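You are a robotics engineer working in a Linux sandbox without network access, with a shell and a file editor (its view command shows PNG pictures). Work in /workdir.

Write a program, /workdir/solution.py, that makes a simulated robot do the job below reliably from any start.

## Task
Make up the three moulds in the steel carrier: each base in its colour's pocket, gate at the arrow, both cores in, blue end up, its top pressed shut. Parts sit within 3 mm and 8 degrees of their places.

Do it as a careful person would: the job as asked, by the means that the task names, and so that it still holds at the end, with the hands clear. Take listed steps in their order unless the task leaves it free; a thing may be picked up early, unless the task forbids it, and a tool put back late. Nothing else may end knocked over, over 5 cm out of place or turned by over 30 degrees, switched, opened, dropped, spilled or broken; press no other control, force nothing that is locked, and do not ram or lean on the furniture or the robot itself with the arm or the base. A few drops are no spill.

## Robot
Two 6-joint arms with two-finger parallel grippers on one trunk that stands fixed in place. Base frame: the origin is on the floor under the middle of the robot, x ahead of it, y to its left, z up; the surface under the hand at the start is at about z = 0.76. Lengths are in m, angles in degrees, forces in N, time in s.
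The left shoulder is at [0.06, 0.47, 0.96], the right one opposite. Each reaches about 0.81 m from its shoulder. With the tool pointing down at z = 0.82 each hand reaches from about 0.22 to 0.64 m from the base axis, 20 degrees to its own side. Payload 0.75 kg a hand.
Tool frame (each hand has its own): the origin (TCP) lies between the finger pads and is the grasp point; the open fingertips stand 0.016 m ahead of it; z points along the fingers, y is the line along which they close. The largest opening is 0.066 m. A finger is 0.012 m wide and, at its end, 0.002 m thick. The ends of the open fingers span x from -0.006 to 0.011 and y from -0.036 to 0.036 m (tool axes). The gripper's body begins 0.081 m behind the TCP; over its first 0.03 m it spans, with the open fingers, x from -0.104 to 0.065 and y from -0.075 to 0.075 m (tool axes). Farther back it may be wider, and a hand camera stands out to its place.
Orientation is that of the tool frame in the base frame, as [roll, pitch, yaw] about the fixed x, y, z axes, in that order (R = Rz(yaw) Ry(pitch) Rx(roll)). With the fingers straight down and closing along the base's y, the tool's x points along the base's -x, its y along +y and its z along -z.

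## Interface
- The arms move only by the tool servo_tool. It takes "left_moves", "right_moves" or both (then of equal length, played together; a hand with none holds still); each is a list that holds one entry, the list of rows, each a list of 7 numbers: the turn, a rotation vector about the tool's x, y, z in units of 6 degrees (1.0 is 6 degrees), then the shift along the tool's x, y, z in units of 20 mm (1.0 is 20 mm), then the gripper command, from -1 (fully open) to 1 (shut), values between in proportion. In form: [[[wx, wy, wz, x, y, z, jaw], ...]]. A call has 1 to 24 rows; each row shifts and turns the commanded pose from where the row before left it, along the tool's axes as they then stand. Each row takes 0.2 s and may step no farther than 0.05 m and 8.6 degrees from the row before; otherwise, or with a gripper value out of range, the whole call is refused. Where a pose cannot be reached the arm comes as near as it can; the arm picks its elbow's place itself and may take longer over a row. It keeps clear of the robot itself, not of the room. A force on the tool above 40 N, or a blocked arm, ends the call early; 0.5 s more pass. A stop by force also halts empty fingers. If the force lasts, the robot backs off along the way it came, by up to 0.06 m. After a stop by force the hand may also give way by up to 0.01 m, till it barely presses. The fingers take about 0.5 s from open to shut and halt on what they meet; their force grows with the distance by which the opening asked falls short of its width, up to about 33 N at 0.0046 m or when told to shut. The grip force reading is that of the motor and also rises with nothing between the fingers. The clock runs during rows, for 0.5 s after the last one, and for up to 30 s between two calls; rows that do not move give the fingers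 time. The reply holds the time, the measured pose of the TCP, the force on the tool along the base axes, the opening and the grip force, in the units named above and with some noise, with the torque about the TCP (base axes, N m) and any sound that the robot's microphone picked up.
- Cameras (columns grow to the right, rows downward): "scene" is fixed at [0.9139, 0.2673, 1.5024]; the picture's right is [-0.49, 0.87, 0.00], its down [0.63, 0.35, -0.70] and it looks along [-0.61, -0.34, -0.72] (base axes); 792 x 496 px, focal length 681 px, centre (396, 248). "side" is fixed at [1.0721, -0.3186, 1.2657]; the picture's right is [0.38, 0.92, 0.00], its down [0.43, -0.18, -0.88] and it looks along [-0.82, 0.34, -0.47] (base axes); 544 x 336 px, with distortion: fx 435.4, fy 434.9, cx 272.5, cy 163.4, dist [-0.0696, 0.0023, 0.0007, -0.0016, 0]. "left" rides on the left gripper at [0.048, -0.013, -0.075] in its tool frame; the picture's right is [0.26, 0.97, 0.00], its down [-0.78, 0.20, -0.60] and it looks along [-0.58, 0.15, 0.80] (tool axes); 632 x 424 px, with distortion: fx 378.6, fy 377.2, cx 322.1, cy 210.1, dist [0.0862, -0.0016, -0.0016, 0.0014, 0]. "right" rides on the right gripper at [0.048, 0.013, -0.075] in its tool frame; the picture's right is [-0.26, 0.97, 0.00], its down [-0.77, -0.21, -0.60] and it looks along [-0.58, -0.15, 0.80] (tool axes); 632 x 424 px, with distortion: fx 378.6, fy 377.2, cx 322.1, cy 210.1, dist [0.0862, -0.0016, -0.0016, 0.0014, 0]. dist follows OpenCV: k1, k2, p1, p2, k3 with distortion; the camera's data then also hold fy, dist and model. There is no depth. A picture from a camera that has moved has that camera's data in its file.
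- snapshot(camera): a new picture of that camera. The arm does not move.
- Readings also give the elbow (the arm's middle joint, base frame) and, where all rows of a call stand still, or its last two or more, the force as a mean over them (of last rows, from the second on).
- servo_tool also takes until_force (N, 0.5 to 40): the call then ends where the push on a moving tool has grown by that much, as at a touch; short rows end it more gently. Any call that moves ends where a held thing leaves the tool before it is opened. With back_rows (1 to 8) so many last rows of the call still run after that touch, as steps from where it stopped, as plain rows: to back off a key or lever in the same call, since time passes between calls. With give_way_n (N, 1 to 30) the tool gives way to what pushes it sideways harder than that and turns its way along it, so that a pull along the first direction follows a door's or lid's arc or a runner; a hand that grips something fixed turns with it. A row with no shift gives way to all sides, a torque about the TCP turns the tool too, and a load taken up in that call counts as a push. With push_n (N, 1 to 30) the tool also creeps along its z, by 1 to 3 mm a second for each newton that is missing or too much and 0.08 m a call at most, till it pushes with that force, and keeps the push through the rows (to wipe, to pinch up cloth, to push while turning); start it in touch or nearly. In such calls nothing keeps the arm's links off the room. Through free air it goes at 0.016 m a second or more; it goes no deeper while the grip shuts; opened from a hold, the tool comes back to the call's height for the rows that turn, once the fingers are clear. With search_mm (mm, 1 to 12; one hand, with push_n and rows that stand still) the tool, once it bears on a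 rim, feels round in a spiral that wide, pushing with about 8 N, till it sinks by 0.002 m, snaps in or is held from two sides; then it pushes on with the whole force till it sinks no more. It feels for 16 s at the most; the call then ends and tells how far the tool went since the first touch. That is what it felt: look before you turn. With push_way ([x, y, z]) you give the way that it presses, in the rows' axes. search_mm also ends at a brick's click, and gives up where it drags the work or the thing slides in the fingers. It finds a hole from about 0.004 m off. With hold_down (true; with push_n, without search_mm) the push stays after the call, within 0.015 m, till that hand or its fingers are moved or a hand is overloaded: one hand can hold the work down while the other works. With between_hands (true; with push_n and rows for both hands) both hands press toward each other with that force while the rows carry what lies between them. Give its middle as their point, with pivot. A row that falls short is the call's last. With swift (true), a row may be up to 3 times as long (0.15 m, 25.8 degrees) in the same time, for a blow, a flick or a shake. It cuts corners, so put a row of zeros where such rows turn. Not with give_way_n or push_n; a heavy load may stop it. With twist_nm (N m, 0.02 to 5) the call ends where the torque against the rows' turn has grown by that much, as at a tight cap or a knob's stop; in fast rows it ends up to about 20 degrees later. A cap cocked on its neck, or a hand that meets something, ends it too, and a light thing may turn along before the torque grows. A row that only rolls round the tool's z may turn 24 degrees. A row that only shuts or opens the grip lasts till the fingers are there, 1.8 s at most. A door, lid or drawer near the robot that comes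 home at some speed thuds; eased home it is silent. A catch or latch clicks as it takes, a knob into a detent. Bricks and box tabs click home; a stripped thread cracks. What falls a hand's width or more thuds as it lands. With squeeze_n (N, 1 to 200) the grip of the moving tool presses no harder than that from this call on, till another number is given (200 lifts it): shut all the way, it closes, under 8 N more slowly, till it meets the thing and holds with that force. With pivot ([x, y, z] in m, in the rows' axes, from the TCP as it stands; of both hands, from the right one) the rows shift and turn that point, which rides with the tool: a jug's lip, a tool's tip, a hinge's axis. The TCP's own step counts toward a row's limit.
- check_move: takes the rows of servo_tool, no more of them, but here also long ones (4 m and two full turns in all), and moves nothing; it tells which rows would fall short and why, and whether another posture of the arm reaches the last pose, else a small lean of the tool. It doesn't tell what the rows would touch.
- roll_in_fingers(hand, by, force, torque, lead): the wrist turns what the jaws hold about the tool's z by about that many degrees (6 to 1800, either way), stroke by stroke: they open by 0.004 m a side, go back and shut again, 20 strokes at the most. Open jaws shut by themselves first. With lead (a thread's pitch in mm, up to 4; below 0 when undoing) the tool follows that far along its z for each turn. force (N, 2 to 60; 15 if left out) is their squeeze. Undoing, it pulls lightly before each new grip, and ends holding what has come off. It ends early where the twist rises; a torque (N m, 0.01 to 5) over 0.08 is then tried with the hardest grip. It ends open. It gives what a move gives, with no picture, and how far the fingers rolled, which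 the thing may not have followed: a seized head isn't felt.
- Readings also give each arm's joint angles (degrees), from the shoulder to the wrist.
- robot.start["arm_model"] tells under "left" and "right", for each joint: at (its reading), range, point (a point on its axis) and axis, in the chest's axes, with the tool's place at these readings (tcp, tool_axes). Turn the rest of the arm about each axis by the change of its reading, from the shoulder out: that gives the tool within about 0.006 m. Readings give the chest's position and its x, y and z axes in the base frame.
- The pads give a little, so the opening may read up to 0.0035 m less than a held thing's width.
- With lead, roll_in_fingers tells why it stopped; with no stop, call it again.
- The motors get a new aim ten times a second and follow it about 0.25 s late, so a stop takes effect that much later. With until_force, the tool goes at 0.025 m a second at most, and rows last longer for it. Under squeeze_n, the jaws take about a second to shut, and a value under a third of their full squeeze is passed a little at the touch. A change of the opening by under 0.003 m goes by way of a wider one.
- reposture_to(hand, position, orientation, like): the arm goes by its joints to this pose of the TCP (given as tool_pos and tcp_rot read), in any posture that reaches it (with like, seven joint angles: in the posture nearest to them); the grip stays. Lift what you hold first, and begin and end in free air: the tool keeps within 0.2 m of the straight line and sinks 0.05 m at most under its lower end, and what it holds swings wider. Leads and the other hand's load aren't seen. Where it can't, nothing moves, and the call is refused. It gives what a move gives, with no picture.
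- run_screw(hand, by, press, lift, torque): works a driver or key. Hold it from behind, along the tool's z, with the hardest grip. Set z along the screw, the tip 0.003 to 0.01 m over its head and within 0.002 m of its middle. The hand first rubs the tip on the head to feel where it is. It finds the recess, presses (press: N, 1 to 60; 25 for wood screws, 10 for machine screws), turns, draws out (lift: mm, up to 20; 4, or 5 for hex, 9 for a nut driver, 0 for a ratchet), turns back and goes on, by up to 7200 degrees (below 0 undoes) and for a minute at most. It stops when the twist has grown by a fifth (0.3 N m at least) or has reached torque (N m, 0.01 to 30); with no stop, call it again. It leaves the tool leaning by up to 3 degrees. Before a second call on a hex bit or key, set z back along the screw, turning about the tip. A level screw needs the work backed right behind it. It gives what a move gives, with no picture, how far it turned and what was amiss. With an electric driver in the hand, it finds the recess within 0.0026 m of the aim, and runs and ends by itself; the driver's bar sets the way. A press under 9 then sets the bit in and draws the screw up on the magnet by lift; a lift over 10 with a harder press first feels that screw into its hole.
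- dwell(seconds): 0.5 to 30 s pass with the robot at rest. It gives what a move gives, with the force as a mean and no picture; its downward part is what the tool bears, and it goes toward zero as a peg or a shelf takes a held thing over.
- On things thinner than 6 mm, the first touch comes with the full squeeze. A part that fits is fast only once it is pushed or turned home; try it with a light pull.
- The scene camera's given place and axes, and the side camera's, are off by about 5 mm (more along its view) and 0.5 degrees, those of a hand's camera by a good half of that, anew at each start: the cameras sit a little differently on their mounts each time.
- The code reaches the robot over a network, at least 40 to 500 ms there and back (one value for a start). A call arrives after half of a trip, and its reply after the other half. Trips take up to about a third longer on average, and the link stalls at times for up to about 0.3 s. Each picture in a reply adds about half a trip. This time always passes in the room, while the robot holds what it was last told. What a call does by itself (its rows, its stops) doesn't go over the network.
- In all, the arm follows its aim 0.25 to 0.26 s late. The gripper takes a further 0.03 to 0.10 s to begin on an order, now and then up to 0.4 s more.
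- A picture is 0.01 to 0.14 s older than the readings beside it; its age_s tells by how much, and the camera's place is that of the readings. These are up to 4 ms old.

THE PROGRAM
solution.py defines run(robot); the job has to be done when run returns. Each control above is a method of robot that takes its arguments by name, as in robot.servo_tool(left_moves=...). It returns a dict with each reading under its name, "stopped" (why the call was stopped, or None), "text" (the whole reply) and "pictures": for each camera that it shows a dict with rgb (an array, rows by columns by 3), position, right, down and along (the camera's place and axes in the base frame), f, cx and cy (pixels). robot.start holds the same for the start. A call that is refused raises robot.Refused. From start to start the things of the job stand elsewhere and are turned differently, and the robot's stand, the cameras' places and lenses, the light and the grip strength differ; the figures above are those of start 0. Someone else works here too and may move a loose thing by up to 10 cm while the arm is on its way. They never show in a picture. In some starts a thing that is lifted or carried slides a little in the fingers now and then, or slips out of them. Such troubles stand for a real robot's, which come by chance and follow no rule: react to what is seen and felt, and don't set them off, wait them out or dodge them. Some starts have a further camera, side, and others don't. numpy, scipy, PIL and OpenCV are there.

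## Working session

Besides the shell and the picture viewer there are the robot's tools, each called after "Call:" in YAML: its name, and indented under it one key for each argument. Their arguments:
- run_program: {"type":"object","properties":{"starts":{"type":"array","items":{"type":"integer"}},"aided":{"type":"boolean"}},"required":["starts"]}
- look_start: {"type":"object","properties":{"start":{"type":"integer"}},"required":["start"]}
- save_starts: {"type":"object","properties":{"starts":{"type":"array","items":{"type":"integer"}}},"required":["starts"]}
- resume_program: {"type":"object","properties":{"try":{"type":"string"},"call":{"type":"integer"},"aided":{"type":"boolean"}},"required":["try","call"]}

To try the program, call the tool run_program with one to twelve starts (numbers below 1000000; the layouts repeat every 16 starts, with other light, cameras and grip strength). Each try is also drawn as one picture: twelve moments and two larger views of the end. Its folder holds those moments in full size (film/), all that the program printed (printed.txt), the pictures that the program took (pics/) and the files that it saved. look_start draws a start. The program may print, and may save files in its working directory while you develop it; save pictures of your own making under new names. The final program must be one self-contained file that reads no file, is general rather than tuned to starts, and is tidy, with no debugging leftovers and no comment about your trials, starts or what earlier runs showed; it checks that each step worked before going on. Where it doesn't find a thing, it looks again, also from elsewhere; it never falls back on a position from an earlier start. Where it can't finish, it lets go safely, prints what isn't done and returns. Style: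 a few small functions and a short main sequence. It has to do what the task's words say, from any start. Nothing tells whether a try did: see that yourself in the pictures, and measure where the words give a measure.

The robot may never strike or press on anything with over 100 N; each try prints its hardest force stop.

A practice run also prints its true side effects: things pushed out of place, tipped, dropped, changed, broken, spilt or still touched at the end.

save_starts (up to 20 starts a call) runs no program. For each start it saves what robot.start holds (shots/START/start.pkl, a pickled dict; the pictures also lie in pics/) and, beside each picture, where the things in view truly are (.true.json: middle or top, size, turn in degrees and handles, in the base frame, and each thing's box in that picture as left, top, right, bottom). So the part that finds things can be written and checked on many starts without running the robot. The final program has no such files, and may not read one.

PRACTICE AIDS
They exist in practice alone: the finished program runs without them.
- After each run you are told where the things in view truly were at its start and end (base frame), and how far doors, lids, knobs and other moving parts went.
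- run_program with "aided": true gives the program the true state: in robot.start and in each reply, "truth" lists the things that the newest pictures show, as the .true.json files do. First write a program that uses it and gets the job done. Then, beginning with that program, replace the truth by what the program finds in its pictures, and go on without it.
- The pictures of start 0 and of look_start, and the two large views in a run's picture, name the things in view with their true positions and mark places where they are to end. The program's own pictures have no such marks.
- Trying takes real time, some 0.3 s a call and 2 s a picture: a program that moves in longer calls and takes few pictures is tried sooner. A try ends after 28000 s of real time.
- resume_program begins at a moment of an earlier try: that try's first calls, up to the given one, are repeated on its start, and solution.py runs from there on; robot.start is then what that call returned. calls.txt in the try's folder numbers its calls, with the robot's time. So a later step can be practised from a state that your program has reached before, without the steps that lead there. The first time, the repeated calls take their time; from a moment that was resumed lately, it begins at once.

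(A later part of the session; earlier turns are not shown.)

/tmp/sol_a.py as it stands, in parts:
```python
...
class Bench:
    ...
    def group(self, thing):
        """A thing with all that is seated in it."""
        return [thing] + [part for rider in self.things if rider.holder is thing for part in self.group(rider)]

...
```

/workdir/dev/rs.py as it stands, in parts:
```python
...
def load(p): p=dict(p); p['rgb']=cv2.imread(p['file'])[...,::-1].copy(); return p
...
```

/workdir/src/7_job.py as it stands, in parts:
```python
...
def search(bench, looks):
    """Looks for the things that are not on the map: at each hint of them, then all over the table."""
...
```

```bash
cd /workdir && cat > dev/mont.py <<'E'
import sys,glob,re,cv2,json,numpy as np
run,lo,hi,n=sys.argv[1],int(sys.argv[2]),int(sys.argv[3]),int(sys.argv[4])
fs=sorted([(int(re.search(r'/(\d+)_',f.split('pics')[1]).group(1)),f) for f in glob.glob('/workdir/runs/%s/pics/*.png'%run)])
fs=[(k,f) for k,f in fs if lo<=k<=hi]
if n==0:
    for k,f in fs:
        j=json.load(open(f[:-3]+'json')); print(k,f.split('_')[-1][0],(np.array(j['position'])*1000).round(1),np.round(j['along'],2),np.round(j['right'],2))
    sys.exit()
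fs=[fs[i] for i in np.unique(np.linspace(0,len(fs)-1,n).round().astype(int))]
ims=[]
for k,f in fs:
    im=cv2.resize(cv2.imread(f),(474,318)); cv2.putText(im,str(k),(5,20),0,0.7,(0,0,255),2); ims.append(im)
while len(ims)%4: ims.append(ims[0]*0)
cv2.imwrite('/workdir/dev/mont.png',np.vstack([np.hstack(ims[i:i+4]) for i in range(0,len(ims),4)]))
E
python3 dev/mont.py 031_start20005 170 760 0; python3 dev/mont.py 031_start20005 196 400 16
```

```text
173 l [489.7  33.9 886.2] [-0.48  0.01 -0.88] [ 0.03 -1.   -0.02]
177 l [490.2  33.3 882.9] [-0.48  0.01 -0.88] [ 0.03 -1.   -0.02]
183 l [488.6  33.8 887.6] [-0.48  0.   -0.88] [ 0.03 -1.   -0.02]
189 l [490.5  32.5 889.9] [-0.47 -0.   -0.88] [ 0.04 -1.   -0.02]
196 l [489.4  32.6 887.4] [-0.48 -0.   -0.88] [ 0.03 -1.   -0.01]
198 l [488.2  34.  887.3] [-0.48  0.   -0.88] [ 0.03 -1.   -0.02]
201 l [489.2  33.9 882.6] [-0.48 -0.   -0.88] [ 0.03 -1.   -0.01]
208 l [488.5  32.7 889.8] [-0.47 -0.01 -0.88] [ 0.04 -1.   -0.01]
214 l [487.8  33.1 887.4] [-0.47  0.   -0.88] [ 0.04 -1.   -0.02]
216 l [487.4  32.2 888. ] [-0.47  0.01 -0.88] [ 0.03 -1.   -0.02]
221 l [487.   33.1 885.4] [-0.47  0.   -0.88] [ 0.03 -1.   -0.02]
224 l [488.2  33.2 883.2] [-0.47  0.01 -0.88] [ 0.03 -1.   -0.02]
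227 l [486.7  34.  929.5] [-0.46  0.01 -0.89] [ 0.04 -1.   -0.03]
231 l [487.1  33.7 888. ] [-0.46  0.01 -0.89] [ 0.04 -1.   -0.02]
238 l [487.6  32.6 889.1] [-0.46  0.   -0.89] [ 0.04 -1.   -0.02]
241 l [486.9  34.9 884.8] [-0.46  0.   -0.89] [ 0.03 -1.   -0.02]
247 l [487.3  33.3 885.5] [-0.46  0.   -0.89] [ 0.03 -1.   -0.02]
250 l [488.   33.3 883.1] [-0.46  0.01 -0.89] [ 0.03 -1.   -0.02]
257 l [483.7  33.4 884.9] [-0.45  0.01 -0.89] [ 0.03 -1.   -0.03]
263 l [484.6  32.7 887.4] [-0.45  0.01 -0.89] [ 0.03 -1.   -0.02]
267 l [485.   33.2 886.3] [-0.45  0.01 -0.89] [ 0.03 -1.   -0.02]
274 l [484.9  31.9 885.8] [-0.45  0.01 -0.89] [ 0.03 -1.   -0.03]
276 l [485.   31.  884.2] [-0.45  0.   -0.89] [ 0.03 -1.   -0.02]
278 l [486.5  32.3 888.1] [-0.45  0.01 -0.89] [ 0.04 -1.   -0.03]
284 l [484.4  31.8 884.5] [-0.45  0.01 -0.89] [ 0.03 -1.   -0.02]
291 l [484.9  34.  886.3] [-0.45  0.01 -0.9 ] [ 0.03 -1.   -0.02]
297 l [485.5  32.3 887.1] [-0.44  0.01 -0.9 ] [ 0.04 -1.   -0.03]
300 l [486.5  31.9 884.6] [-0.44 -0.   -0.9 ] [ 0.04 -1.   -0.02]
303 l [482.   33.1 931.3] [-0.43  0.   -0.9 ] [ 0.04 -1.   -0.02]
307 l [483.4  34.1 888.5] [-0.43  0.   -0.9 ] [ 0.04 -1.   -0.02]
312 l [482.5  33.6 888.7] [-0.42  0.01 -0.91] [ 0.03 -1.   -0.02]
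317 l [482.6  33.6 889.2] [-0.43  0.01 -0.9 ] [ 0.04 -1.   -0.02]
319 l [482.7  33.8 889.6] [-0.43  0.01 -0.9 ] [ 0.04 -1.   -0.02]
322 l [484.3  34.4 883.9] [-0.43  0.   -0.9 ] [ 0.03 -1.   -0.02]
329 l [482.6  32.2 889.2] [-0.42  0.   -0.91] [ 0.03 -1.   -0.02]
335 l [481.1  30.3 889.1] [-0.42  0.   -0.91] [ 0.03 -1.   -0.02]
339 l [481.3  31.6 888.4] [-0.41  0.   -0.91] [ 0.04 -1.   -0.02]
345 l [482.4  32.8 889. ] [-0.42  0.01 -0.91] [ 0.04 -1.   -0.03]
350 l [483.4  33.2 879. ] [-0.42  0.01 -0.91] [ 0.03 -1.   -0.02]
354 l [513.3  24.  931.4] [-0.41 -0.   -0.91] [ 0.04 -1.   -0.01]
356 l [482.8  18.9 932. ] [-0.49 -0.01 -0.87] [ 0.04 -1.   -0.01]
368 l [484.3  20.  934.9] [-0.49 -0.01 -0.87] [ 0.04 -1.   -0.01]
372 l [343.3 186.9 939.4] [ 0.18  0.29 -0.94] [-0.72  0.69  0.07]
374 l [365.1 204.3 893.3] [ 0.17  0.3  -0.94] [-0.72  0.69  0.09]
387 l [367.6 202.7 899.9] [ 0.18  0.3  -0.94] [-0.72  0.69  0.08]
391 l [467.4  32.6 935. ] [-0.26 -0.02 -0.96] [ 0.02 -1.    0.01]
394 l [455.3 -38.7 935.8] [-0.24 -0.03 -0.97] [ 0.04 -1.    0.02]
397 l [453.4 -40.1 894.5] [-0.24 -0.01 -0.97] [ 0.03 -1.    0.01]
403 l [455.1 -39.3 894.5] [-0.24 -0.04 -0.97] [ 0.03 -1.    0.03]
409 l [453.5 -40.8 895.6] [-0.24 -0.03 -0.97] [ 0.03 -1.    0.03]
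415 l [453.2 -40.2 896.3] [-0.23 -0.03 -0.97] [ 0.03 -1.    0.02]
420 l [453.8 -41.3 889.7] [-0.23 -0.04 -0.97] [ 0.03 -1.    0.04]
426 l [453.2 -39.4 896.6] [-0.23 -0.04 -0.97] [ 0.03 -1.    0.03]
432 l [451.9 -38.4 895.8] [-0.22 -0.03 -0.98] [ 0.03 -1.    0.02]
438 l [450.9 -41.7 898.5] [-0.21 -0.04 -0.98] [ 0.03 -1.    0.03]
445 l [451.8 -41.2 899.4] [-0.2  -0.04 -0.98] [ 0.03 -1.    0.03]
451 l [451.6 -41.  890.4] [-0.2  -0.04 -0.98] [ 0.03 -1.    0.04]
457 l [449.7 -40.9 895.2] [-0.2  -0.02 -0.98] [ 0.03 -1.    0.02]
463 l [449.9 -42.7 897.7] [-0.19 -0.03 -0.98] [ 0.03 -1.    0.03]
469 l [448.7 -41.  896. ] [-0.19 -0.03 -0.98] [ 0.03 -1.    0.02]
476 l [447.9 -39.5 892.5] [-0.19 -0.02 -0.98] [ 0.03 -1.    0.02]
479 l [448.8 -41.6 891.5] [-0.18 -0.04 -0.98] [ 0.03 -1.    0.04]
482 l [457.9  32.1 943.8] [-0.18 -0.03 -0.98] [ 0.02 -1.    0.03]
484 l [448.7 -37.7 945.5] [-0.18 -0.04 -0.98] [ 0.03 -1.    0.04]
490 l [447.2 -39.3 895.7] [-0.18 -0.03 -0.98] [ 0.03 -1.    0.02]
493 l [448.5 -39.  894.8] [-0.19 -0.02 -0.98] [ 0.03 -1.    0.02]
500 l [449.3 -39.7 894.1] [-0.18 -0.02 -0.98] [ 0.03 -1.    0.02]
502 l [448.4 -38.5 893.6] [-0.19 -0.03 -0.98] [ 0.03 -1.    0.02]
506 l [449.5 -39.  890.7] [-0.18 -0.03 -0.98] [ 0.03 -1.    0.02]
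512 l [447.5 -40.7 895.3] [-0.18 -0.03 -0.98] [ 0.03 -1.    0.02]
518 l [447.1 -41.1 896.7] [-0.18 -0.04 -0.98] [ 0.02 -1.    0.04]
524 l [447.4 -39.4 895.1] [-0.18 -0.03 -0.98] [ 0.03 -1.    0.02]
527 l [447.  -38.9 895.8] [-0.19 -0.03 -0.98] [ 0.03 -1.    0.03]
532 l [447.9 -40.6 890.7] [-0.18 -0.04 -0.98] [ 0.02 -1.    0.03]
538 l [446.2 -38.9 892.8] [-0.18 -0.03 -0.98] [ 0.03 -1.    0.02]
544 l [447.  -39.9 897.1] [-0.16 -0.03 -0.99] [ 0.03 -1.    0.03]
548 l [447.1 -40.4 895.5] [-0.17 -0.03 -0.98] [ 0.04 -1.    0.02]
554 l [447.7 -39.6 894.2] [-0.17 -0.03 -0.99] [ 0.03 -1.    0.03]
558 l [448.2 -40.8 891.2] [-0.16 -0.04 -0.99] [ 0.03 -1.    0.04]
562 l [456.4  33.1 941.5] [-0.16 -0.03 -0.99] [ 0.02 -1.    0.03]
564 l [446.6 -37.  945.1] [-0.15 -0.04 -0.99] [ 0.03 -1.    0.03]
566 l [443.4 -38.2 894.4] [-0.15 -0.03 -0.99] [ 0.02 -1.    0.03]
568 l [443.5 -38.6 894.4] [-0.15 -0.03 -0.99] [ 0.02 -1.    0.02]
574 l [444.6 -39.8 899.1] [-0.15 -0.03 -0.99] [ 0.02 -1.    0.03]
580 l [444.5 -38.2 892.5] [-0.16 -0.02 -0.99] [ 0.02 -1.    0.02]
583 l [445.3 -39.2 890.6] [-0.14 -0.03 -0.99] [ 0.02 -1.    0.03]
587 l [443.3 -41.1 895.6] [-0.14 -0.03 -0.99] [ 0.03 -1.    0.02]
593 l [442.9 -40.1 895.4] [-0.13 -0.04 -0.99] [ 0.02 -1.    0.04]
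600 l [443.  -40.3 894.9] [-0.13 -0.03 -0.99] [ 0.03 -1.    0.03]
606 l [441.7 -40.4 895.8] [-0.13 -0.04 -0.99] [ 0.02 -1.    0.04]
609 l [443.5 -39.4 891.1] [-0.13 -0.03 -0.99] [ 0.02 -1.    0.03]
613 l [443.  -39.2 895.6] [-0.12 -0.03 -0.99] [ 0.03 -1.    0.03]
619 l [442.4 -37.9 894.6] [-0.12 -0.04 -0.99] [ 0.02 -1.    0.03]
625 l [442.1 -38.1 894.7] [-0.12 -0.03 -0.99] [ 0.03 -1.    0.03]
631 l [440.6 -39.7 895.8] [-0.11 -0.04 -0.99] [ 0.02 -1.    0.03]
635 l [441.2 -39.2 891. ] [-0.11 -0.03 -0.99] [ 0.02 -1.    0.03]
638 l [451.9  34.  942.6] [-0.12 -0.03 -0.99] [ 0.03 -1.    0.03]
640 l [441.7 -38.4 942.4] [-0.12 -0.03 -0.99] [ 0.03 -1.    0.03]
646 l [440.1 -38.8 895.2] [-0.12 -0.04 -0.99] [ 0.03 -1.    0.03]
648 l [440.3 -38.7 895.9] [-0.12 -0.04 -0.99] [ 0.03 -1.    0.04]
650 l [439.9 -38.3 894.7] [-0.12 -0.04 -0.99] [ 0.03 -1.    0.04]
656 l [438.9 -38.4 894.2] [-0.12 -0.04 -0.99] [ 0.02 -1.    0.03]
659 l [439.8 -40.6 891.4] [-0.11 -0.05 -0.99] [ 0.02 -1.    0.04]
665 l [440.3 -40.1 897.6] [-0.1  -0.04 -0.99] [ 0.03 -1.    0.04]
672 l [439.4 -42.2 898.2] [-0.09 -0.05 -0.99] [ 0.02 -1.    0.05]
675 l [440.8 -40.6 895.8] [-0.1  -0.04 -0.99] [ 0.03 -1.    0.03]
681 l [441.2 -42.1 896.7] [-0.1  -0.04 -0.99] [ 0.02 -1.    0.04]
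685 l [441.2 -41.9 892.3] [-0.09 -0.04 -1.  ] [ 0.02 -1.    0.04]
690 l [440.3 -38.1 896.4] [-0.1  -0.03 -0.99] [ 0.02 -1.    0.03]
693 l [439.3 -37.6 895.2] [-0.1  -0.04 -0.99] [ 0.02 -1.    0.04]
698 l [439.5 -37.4 893.6] [-0.1  -0.04 -0.99] [ 0.02 -1.    0.04]
704 l [440.3 -38.5 896.7] [-0.1  -0.04 -0.99] [ 0.02 -1.    0.04]
708 l [440.5 -38.9 891.3] [-0.09 -0.04 -1.  ] [ 0.02 -1.    0.04]
713 l [315.4  27.  935. ] [ 0.18  0.13 -0.98] [-0.15  0.98  0.1 ]
715 l [317.   25.7 881.9] [ 0.18  0.12 -0.98] [-0.14  0.98  0.1 ]
723 l [290.7  26.5 925.9] [ 0.2   0.13 -0.97] [-0.16  0.98  0.1 ]
727 r [244.8  54.2 911.5] [ 0.6  -0.25 -0.76] [ 0.34  0.94 -0.03]
729 r [275.2  56.1 881.4] [ 0.61 -0.24 -0.76] [ 0.34  0.94 -0.03]
738 r [276.3  55.  881.2] [ 0.61 -0.24 -0.76] [ 0.34  0.94 -0.03]
742 r [ 472.2 -127.8  926.9] [-0.48  0.22 -0.85] [-0.46 -0.89  0.03]
744 r [479.2 -53.6 925.3] [-0.48  0.22 -0.85] [-0.46 -0.89  0.03]
750 r [479.8 -52.2 880. ] [-0.48  0.23 -0.85] [-0.45 -0.89  0.02]
753 r [480.5 -54.3 878. ] [-0.48  0.23 -0.85] [-0.46 -0.89  0.02]
755 r [480.7 -54.5 877.7] [-0.48  0.23 -0.85] [-0.46 -0.89  0.02]
757 r [481.1 -54.6 878.4] [-0.48  0.23 -0.85] [-0.46 -0.89  0.02]
```

View /workdir/dev/mont.png

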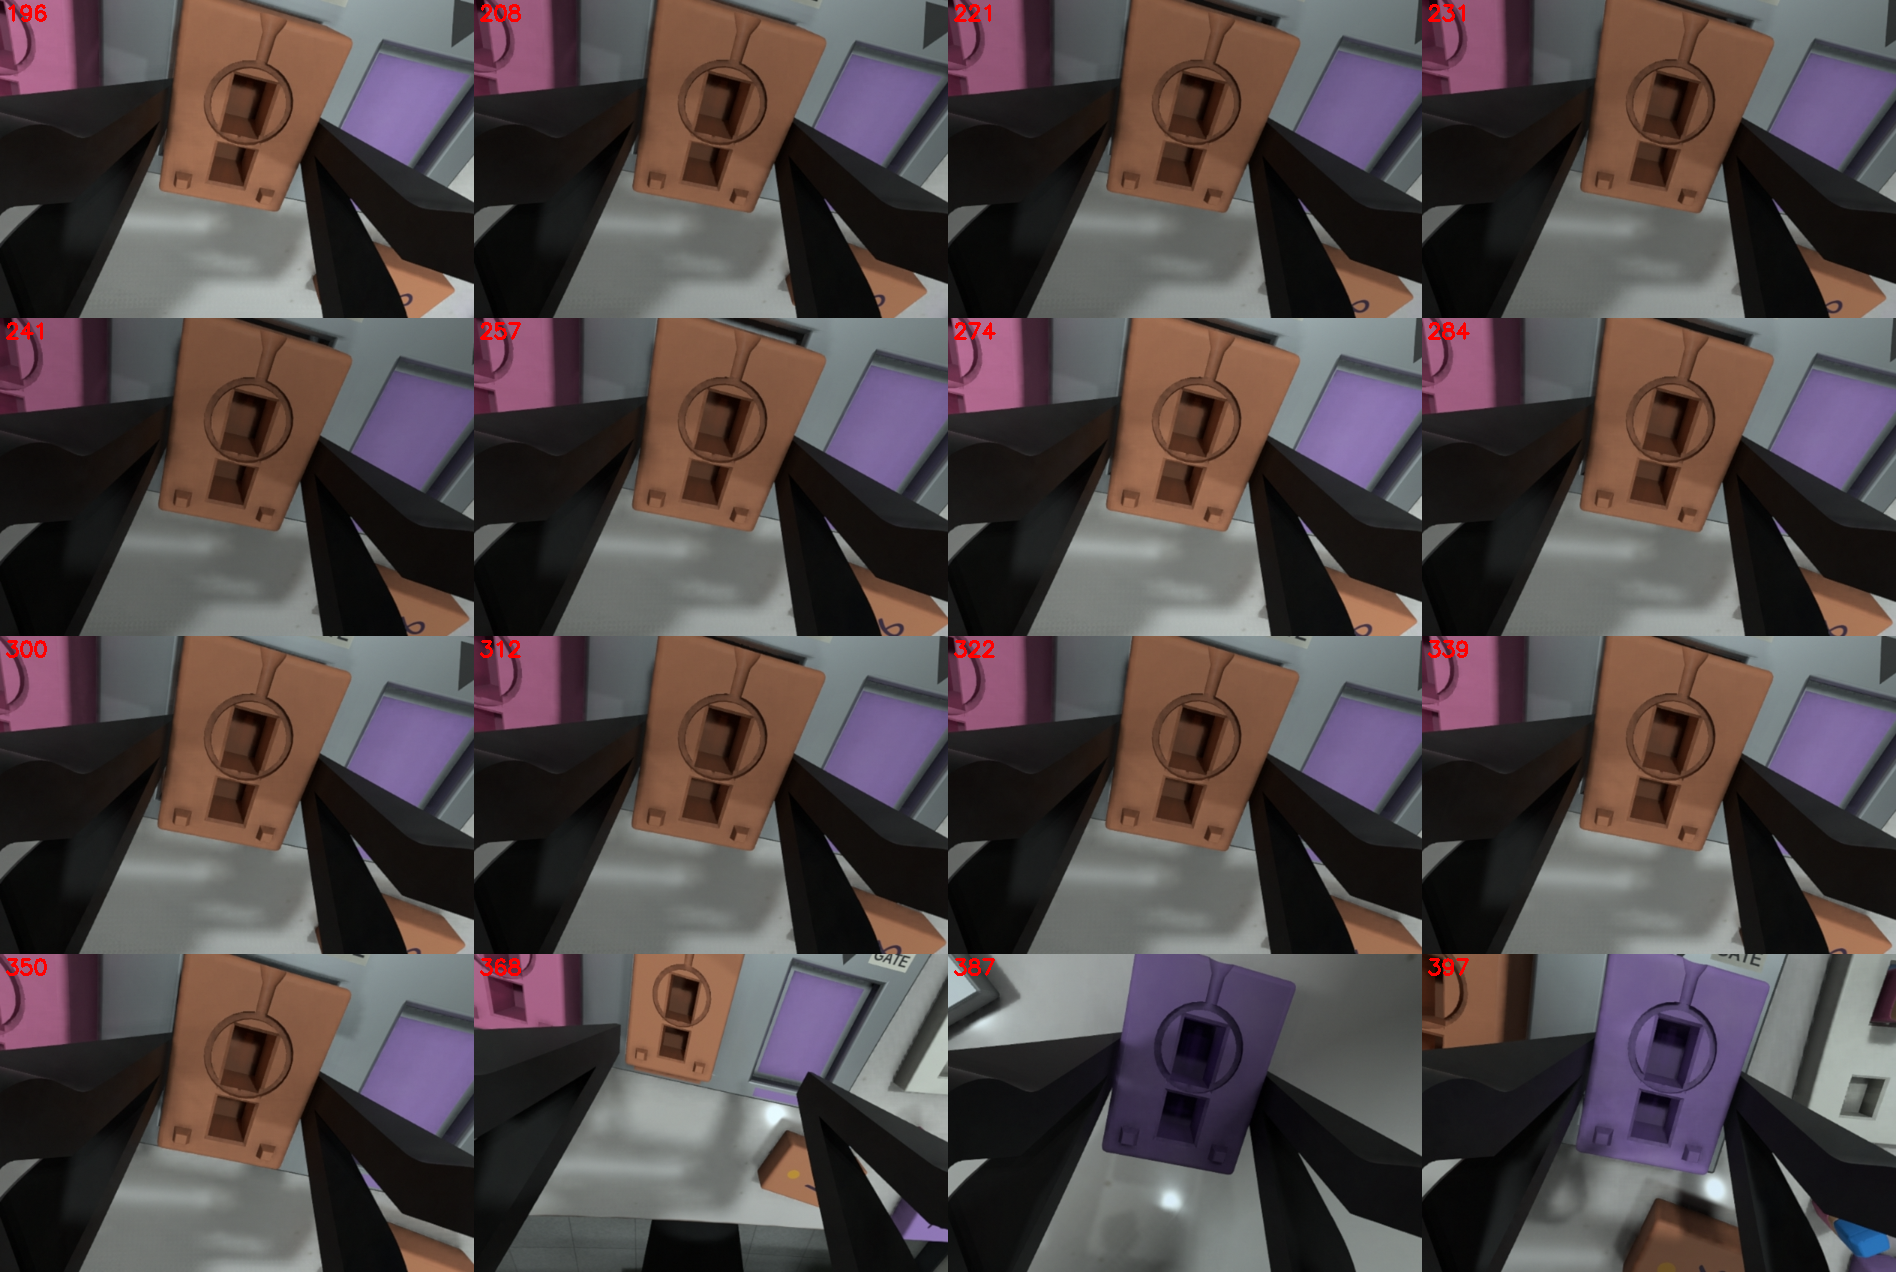

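```bash
cd /workdir && python3 dev/mont.py 031_start20005 391 708 12; cat dev/dbg.py; ls runs/031_start20005/pics | grep png | sort -n | head -60 | tr '\n' ' '; ls dev shots 2>/dev/null | head -150 | tr '\n' ' '
```

```text
import numpy as np,cv2,sys,glob,types
def load(parts='1_ 2_ 3_ 4_ 5_ 6_ 7_'.split()):
    m=types.ModuleType('sol'); sys.modules['sol']=m
    for f in sorted(glob.glob('/workdir/src/*.py')):
        if f.split('/')[-1][:2] in parts: exec(compile(open(f).read(),f,'exec'),m.__dict__)
    return m
def overlay(S,shot,things,k=1.5,blind=True):
    im=cv2.resize(shot.picture['rgb'],None,fx=k,fy=k,interpolation=cv2.INTER_CUBIC)
    if blind: cv2.drawContours(im,[np.int32(c*k) for c in cv2.findContours(np.uint8(~shot.blind),cv2.RETR_LIST,cv2.CHAIN_APPROX_SIMPLE)[0]],-1,(90,90,0),1)
    for t in things:
        X,_,_,vis=S.outlines(shot,[t],[u for u in things if u is not t])
        if not len(X): continue
        px=(shot.project(X)+.5)*k-.5
        for p in px: cv2.circle(im,tuple(np.int32(p*16)),12,(0,255,0),-1,cv2.LINE_AA,4)
        cv2.putText(im,'%s %.2f'%(t.kind[:2],t.score),tuple(np.int32(px.mean(0))),0,.45,(255,255,0),1,cv2.LINE_AA)
    return im
def truth_things(S,tr):
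    out=[]
    for t in tr:
        n=t['name'].split(); kind={'carrier':'carrier','base':'base','top':'top'}.get(n[-1]) or (n[0] if n[-1]=='core' else None)
        if kind: out.append((kind,n[0],np.array(t['centre']),t.get('yaw'),t.get('tilt')))
    return out
def compare(S,t,TT):
    c=[u for u in TT]; u=min(c,key=lambda u:np.linalg.norm(u[2]-t.middle)+0.03*((u[0] in S.CORES)!=(t.kind in S.CORES)))
    yaw=np.degrees(np.arctan2(t.T[1,0],t.T[0,0])); per=180 if t.kind in S.CORES else 360; dy=(yaw-(u[3] or 0)+per/2)%per-per/2
    tilt=np.degrees(np.arccos(np.clip(t.T[2,2],-1,1)))
    return u,(t.middle-u[2])*1000,dy,tilt
000_left.png 000_right.png 000_scene.png 000_side.png 004_left.png 007_left.png 010_left.png 012_left.png 015_left.png 017_left.png 020_left.png 022_left.png 025_left.png 027_left.png 031_right.png 033_right.png 036_right.png 039_right.png 042_right.png 044_right.png 047_right.png 049_right.png 052_right.png 054_right.png 059_right.png 063_left.png 065_left.png 073_left.png 079_left.png 081_left.png 088_left.png 094_left.png 101_left.png 107_left.png 111_left.png 116_left.png 118_left.png 132_left.png 134_left.png 136_left.png 145_left.png 148_left.png 155_left.png 160_left.png 167_left.png 173_left.png 177_left.png 183_left.png 189_left.png 196_left.png 198_left.png 201_left.png 208_left.png 214_left.png 216_left.png 221_left.png 224_left.png 227_left.png 231_left.png 238_left.png dev: __pycache__ acc.py ae.py ae2.py ba.py band.py bare0.py bare1.py build.py dbg.py ed.py f1.py fing.py fr.py fr2.py hook.py hue.py ins.py kin0.py kin1.py lay.py m1.py m2.py mk.py mk2.py mont.png mont.py nomove.py pm.py rect.py rs.py sheet.py show.py sol_028.py sol_031.py sum.py t1.py t2.py t3.py t4.py t5.py t6.py vis0.py wb.py wb2.py wrapper.py x1.py x2.py x3.py  shots: 0 1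 10 11 12 13 14 15 2 3 4 5 6 7 8 9 
```

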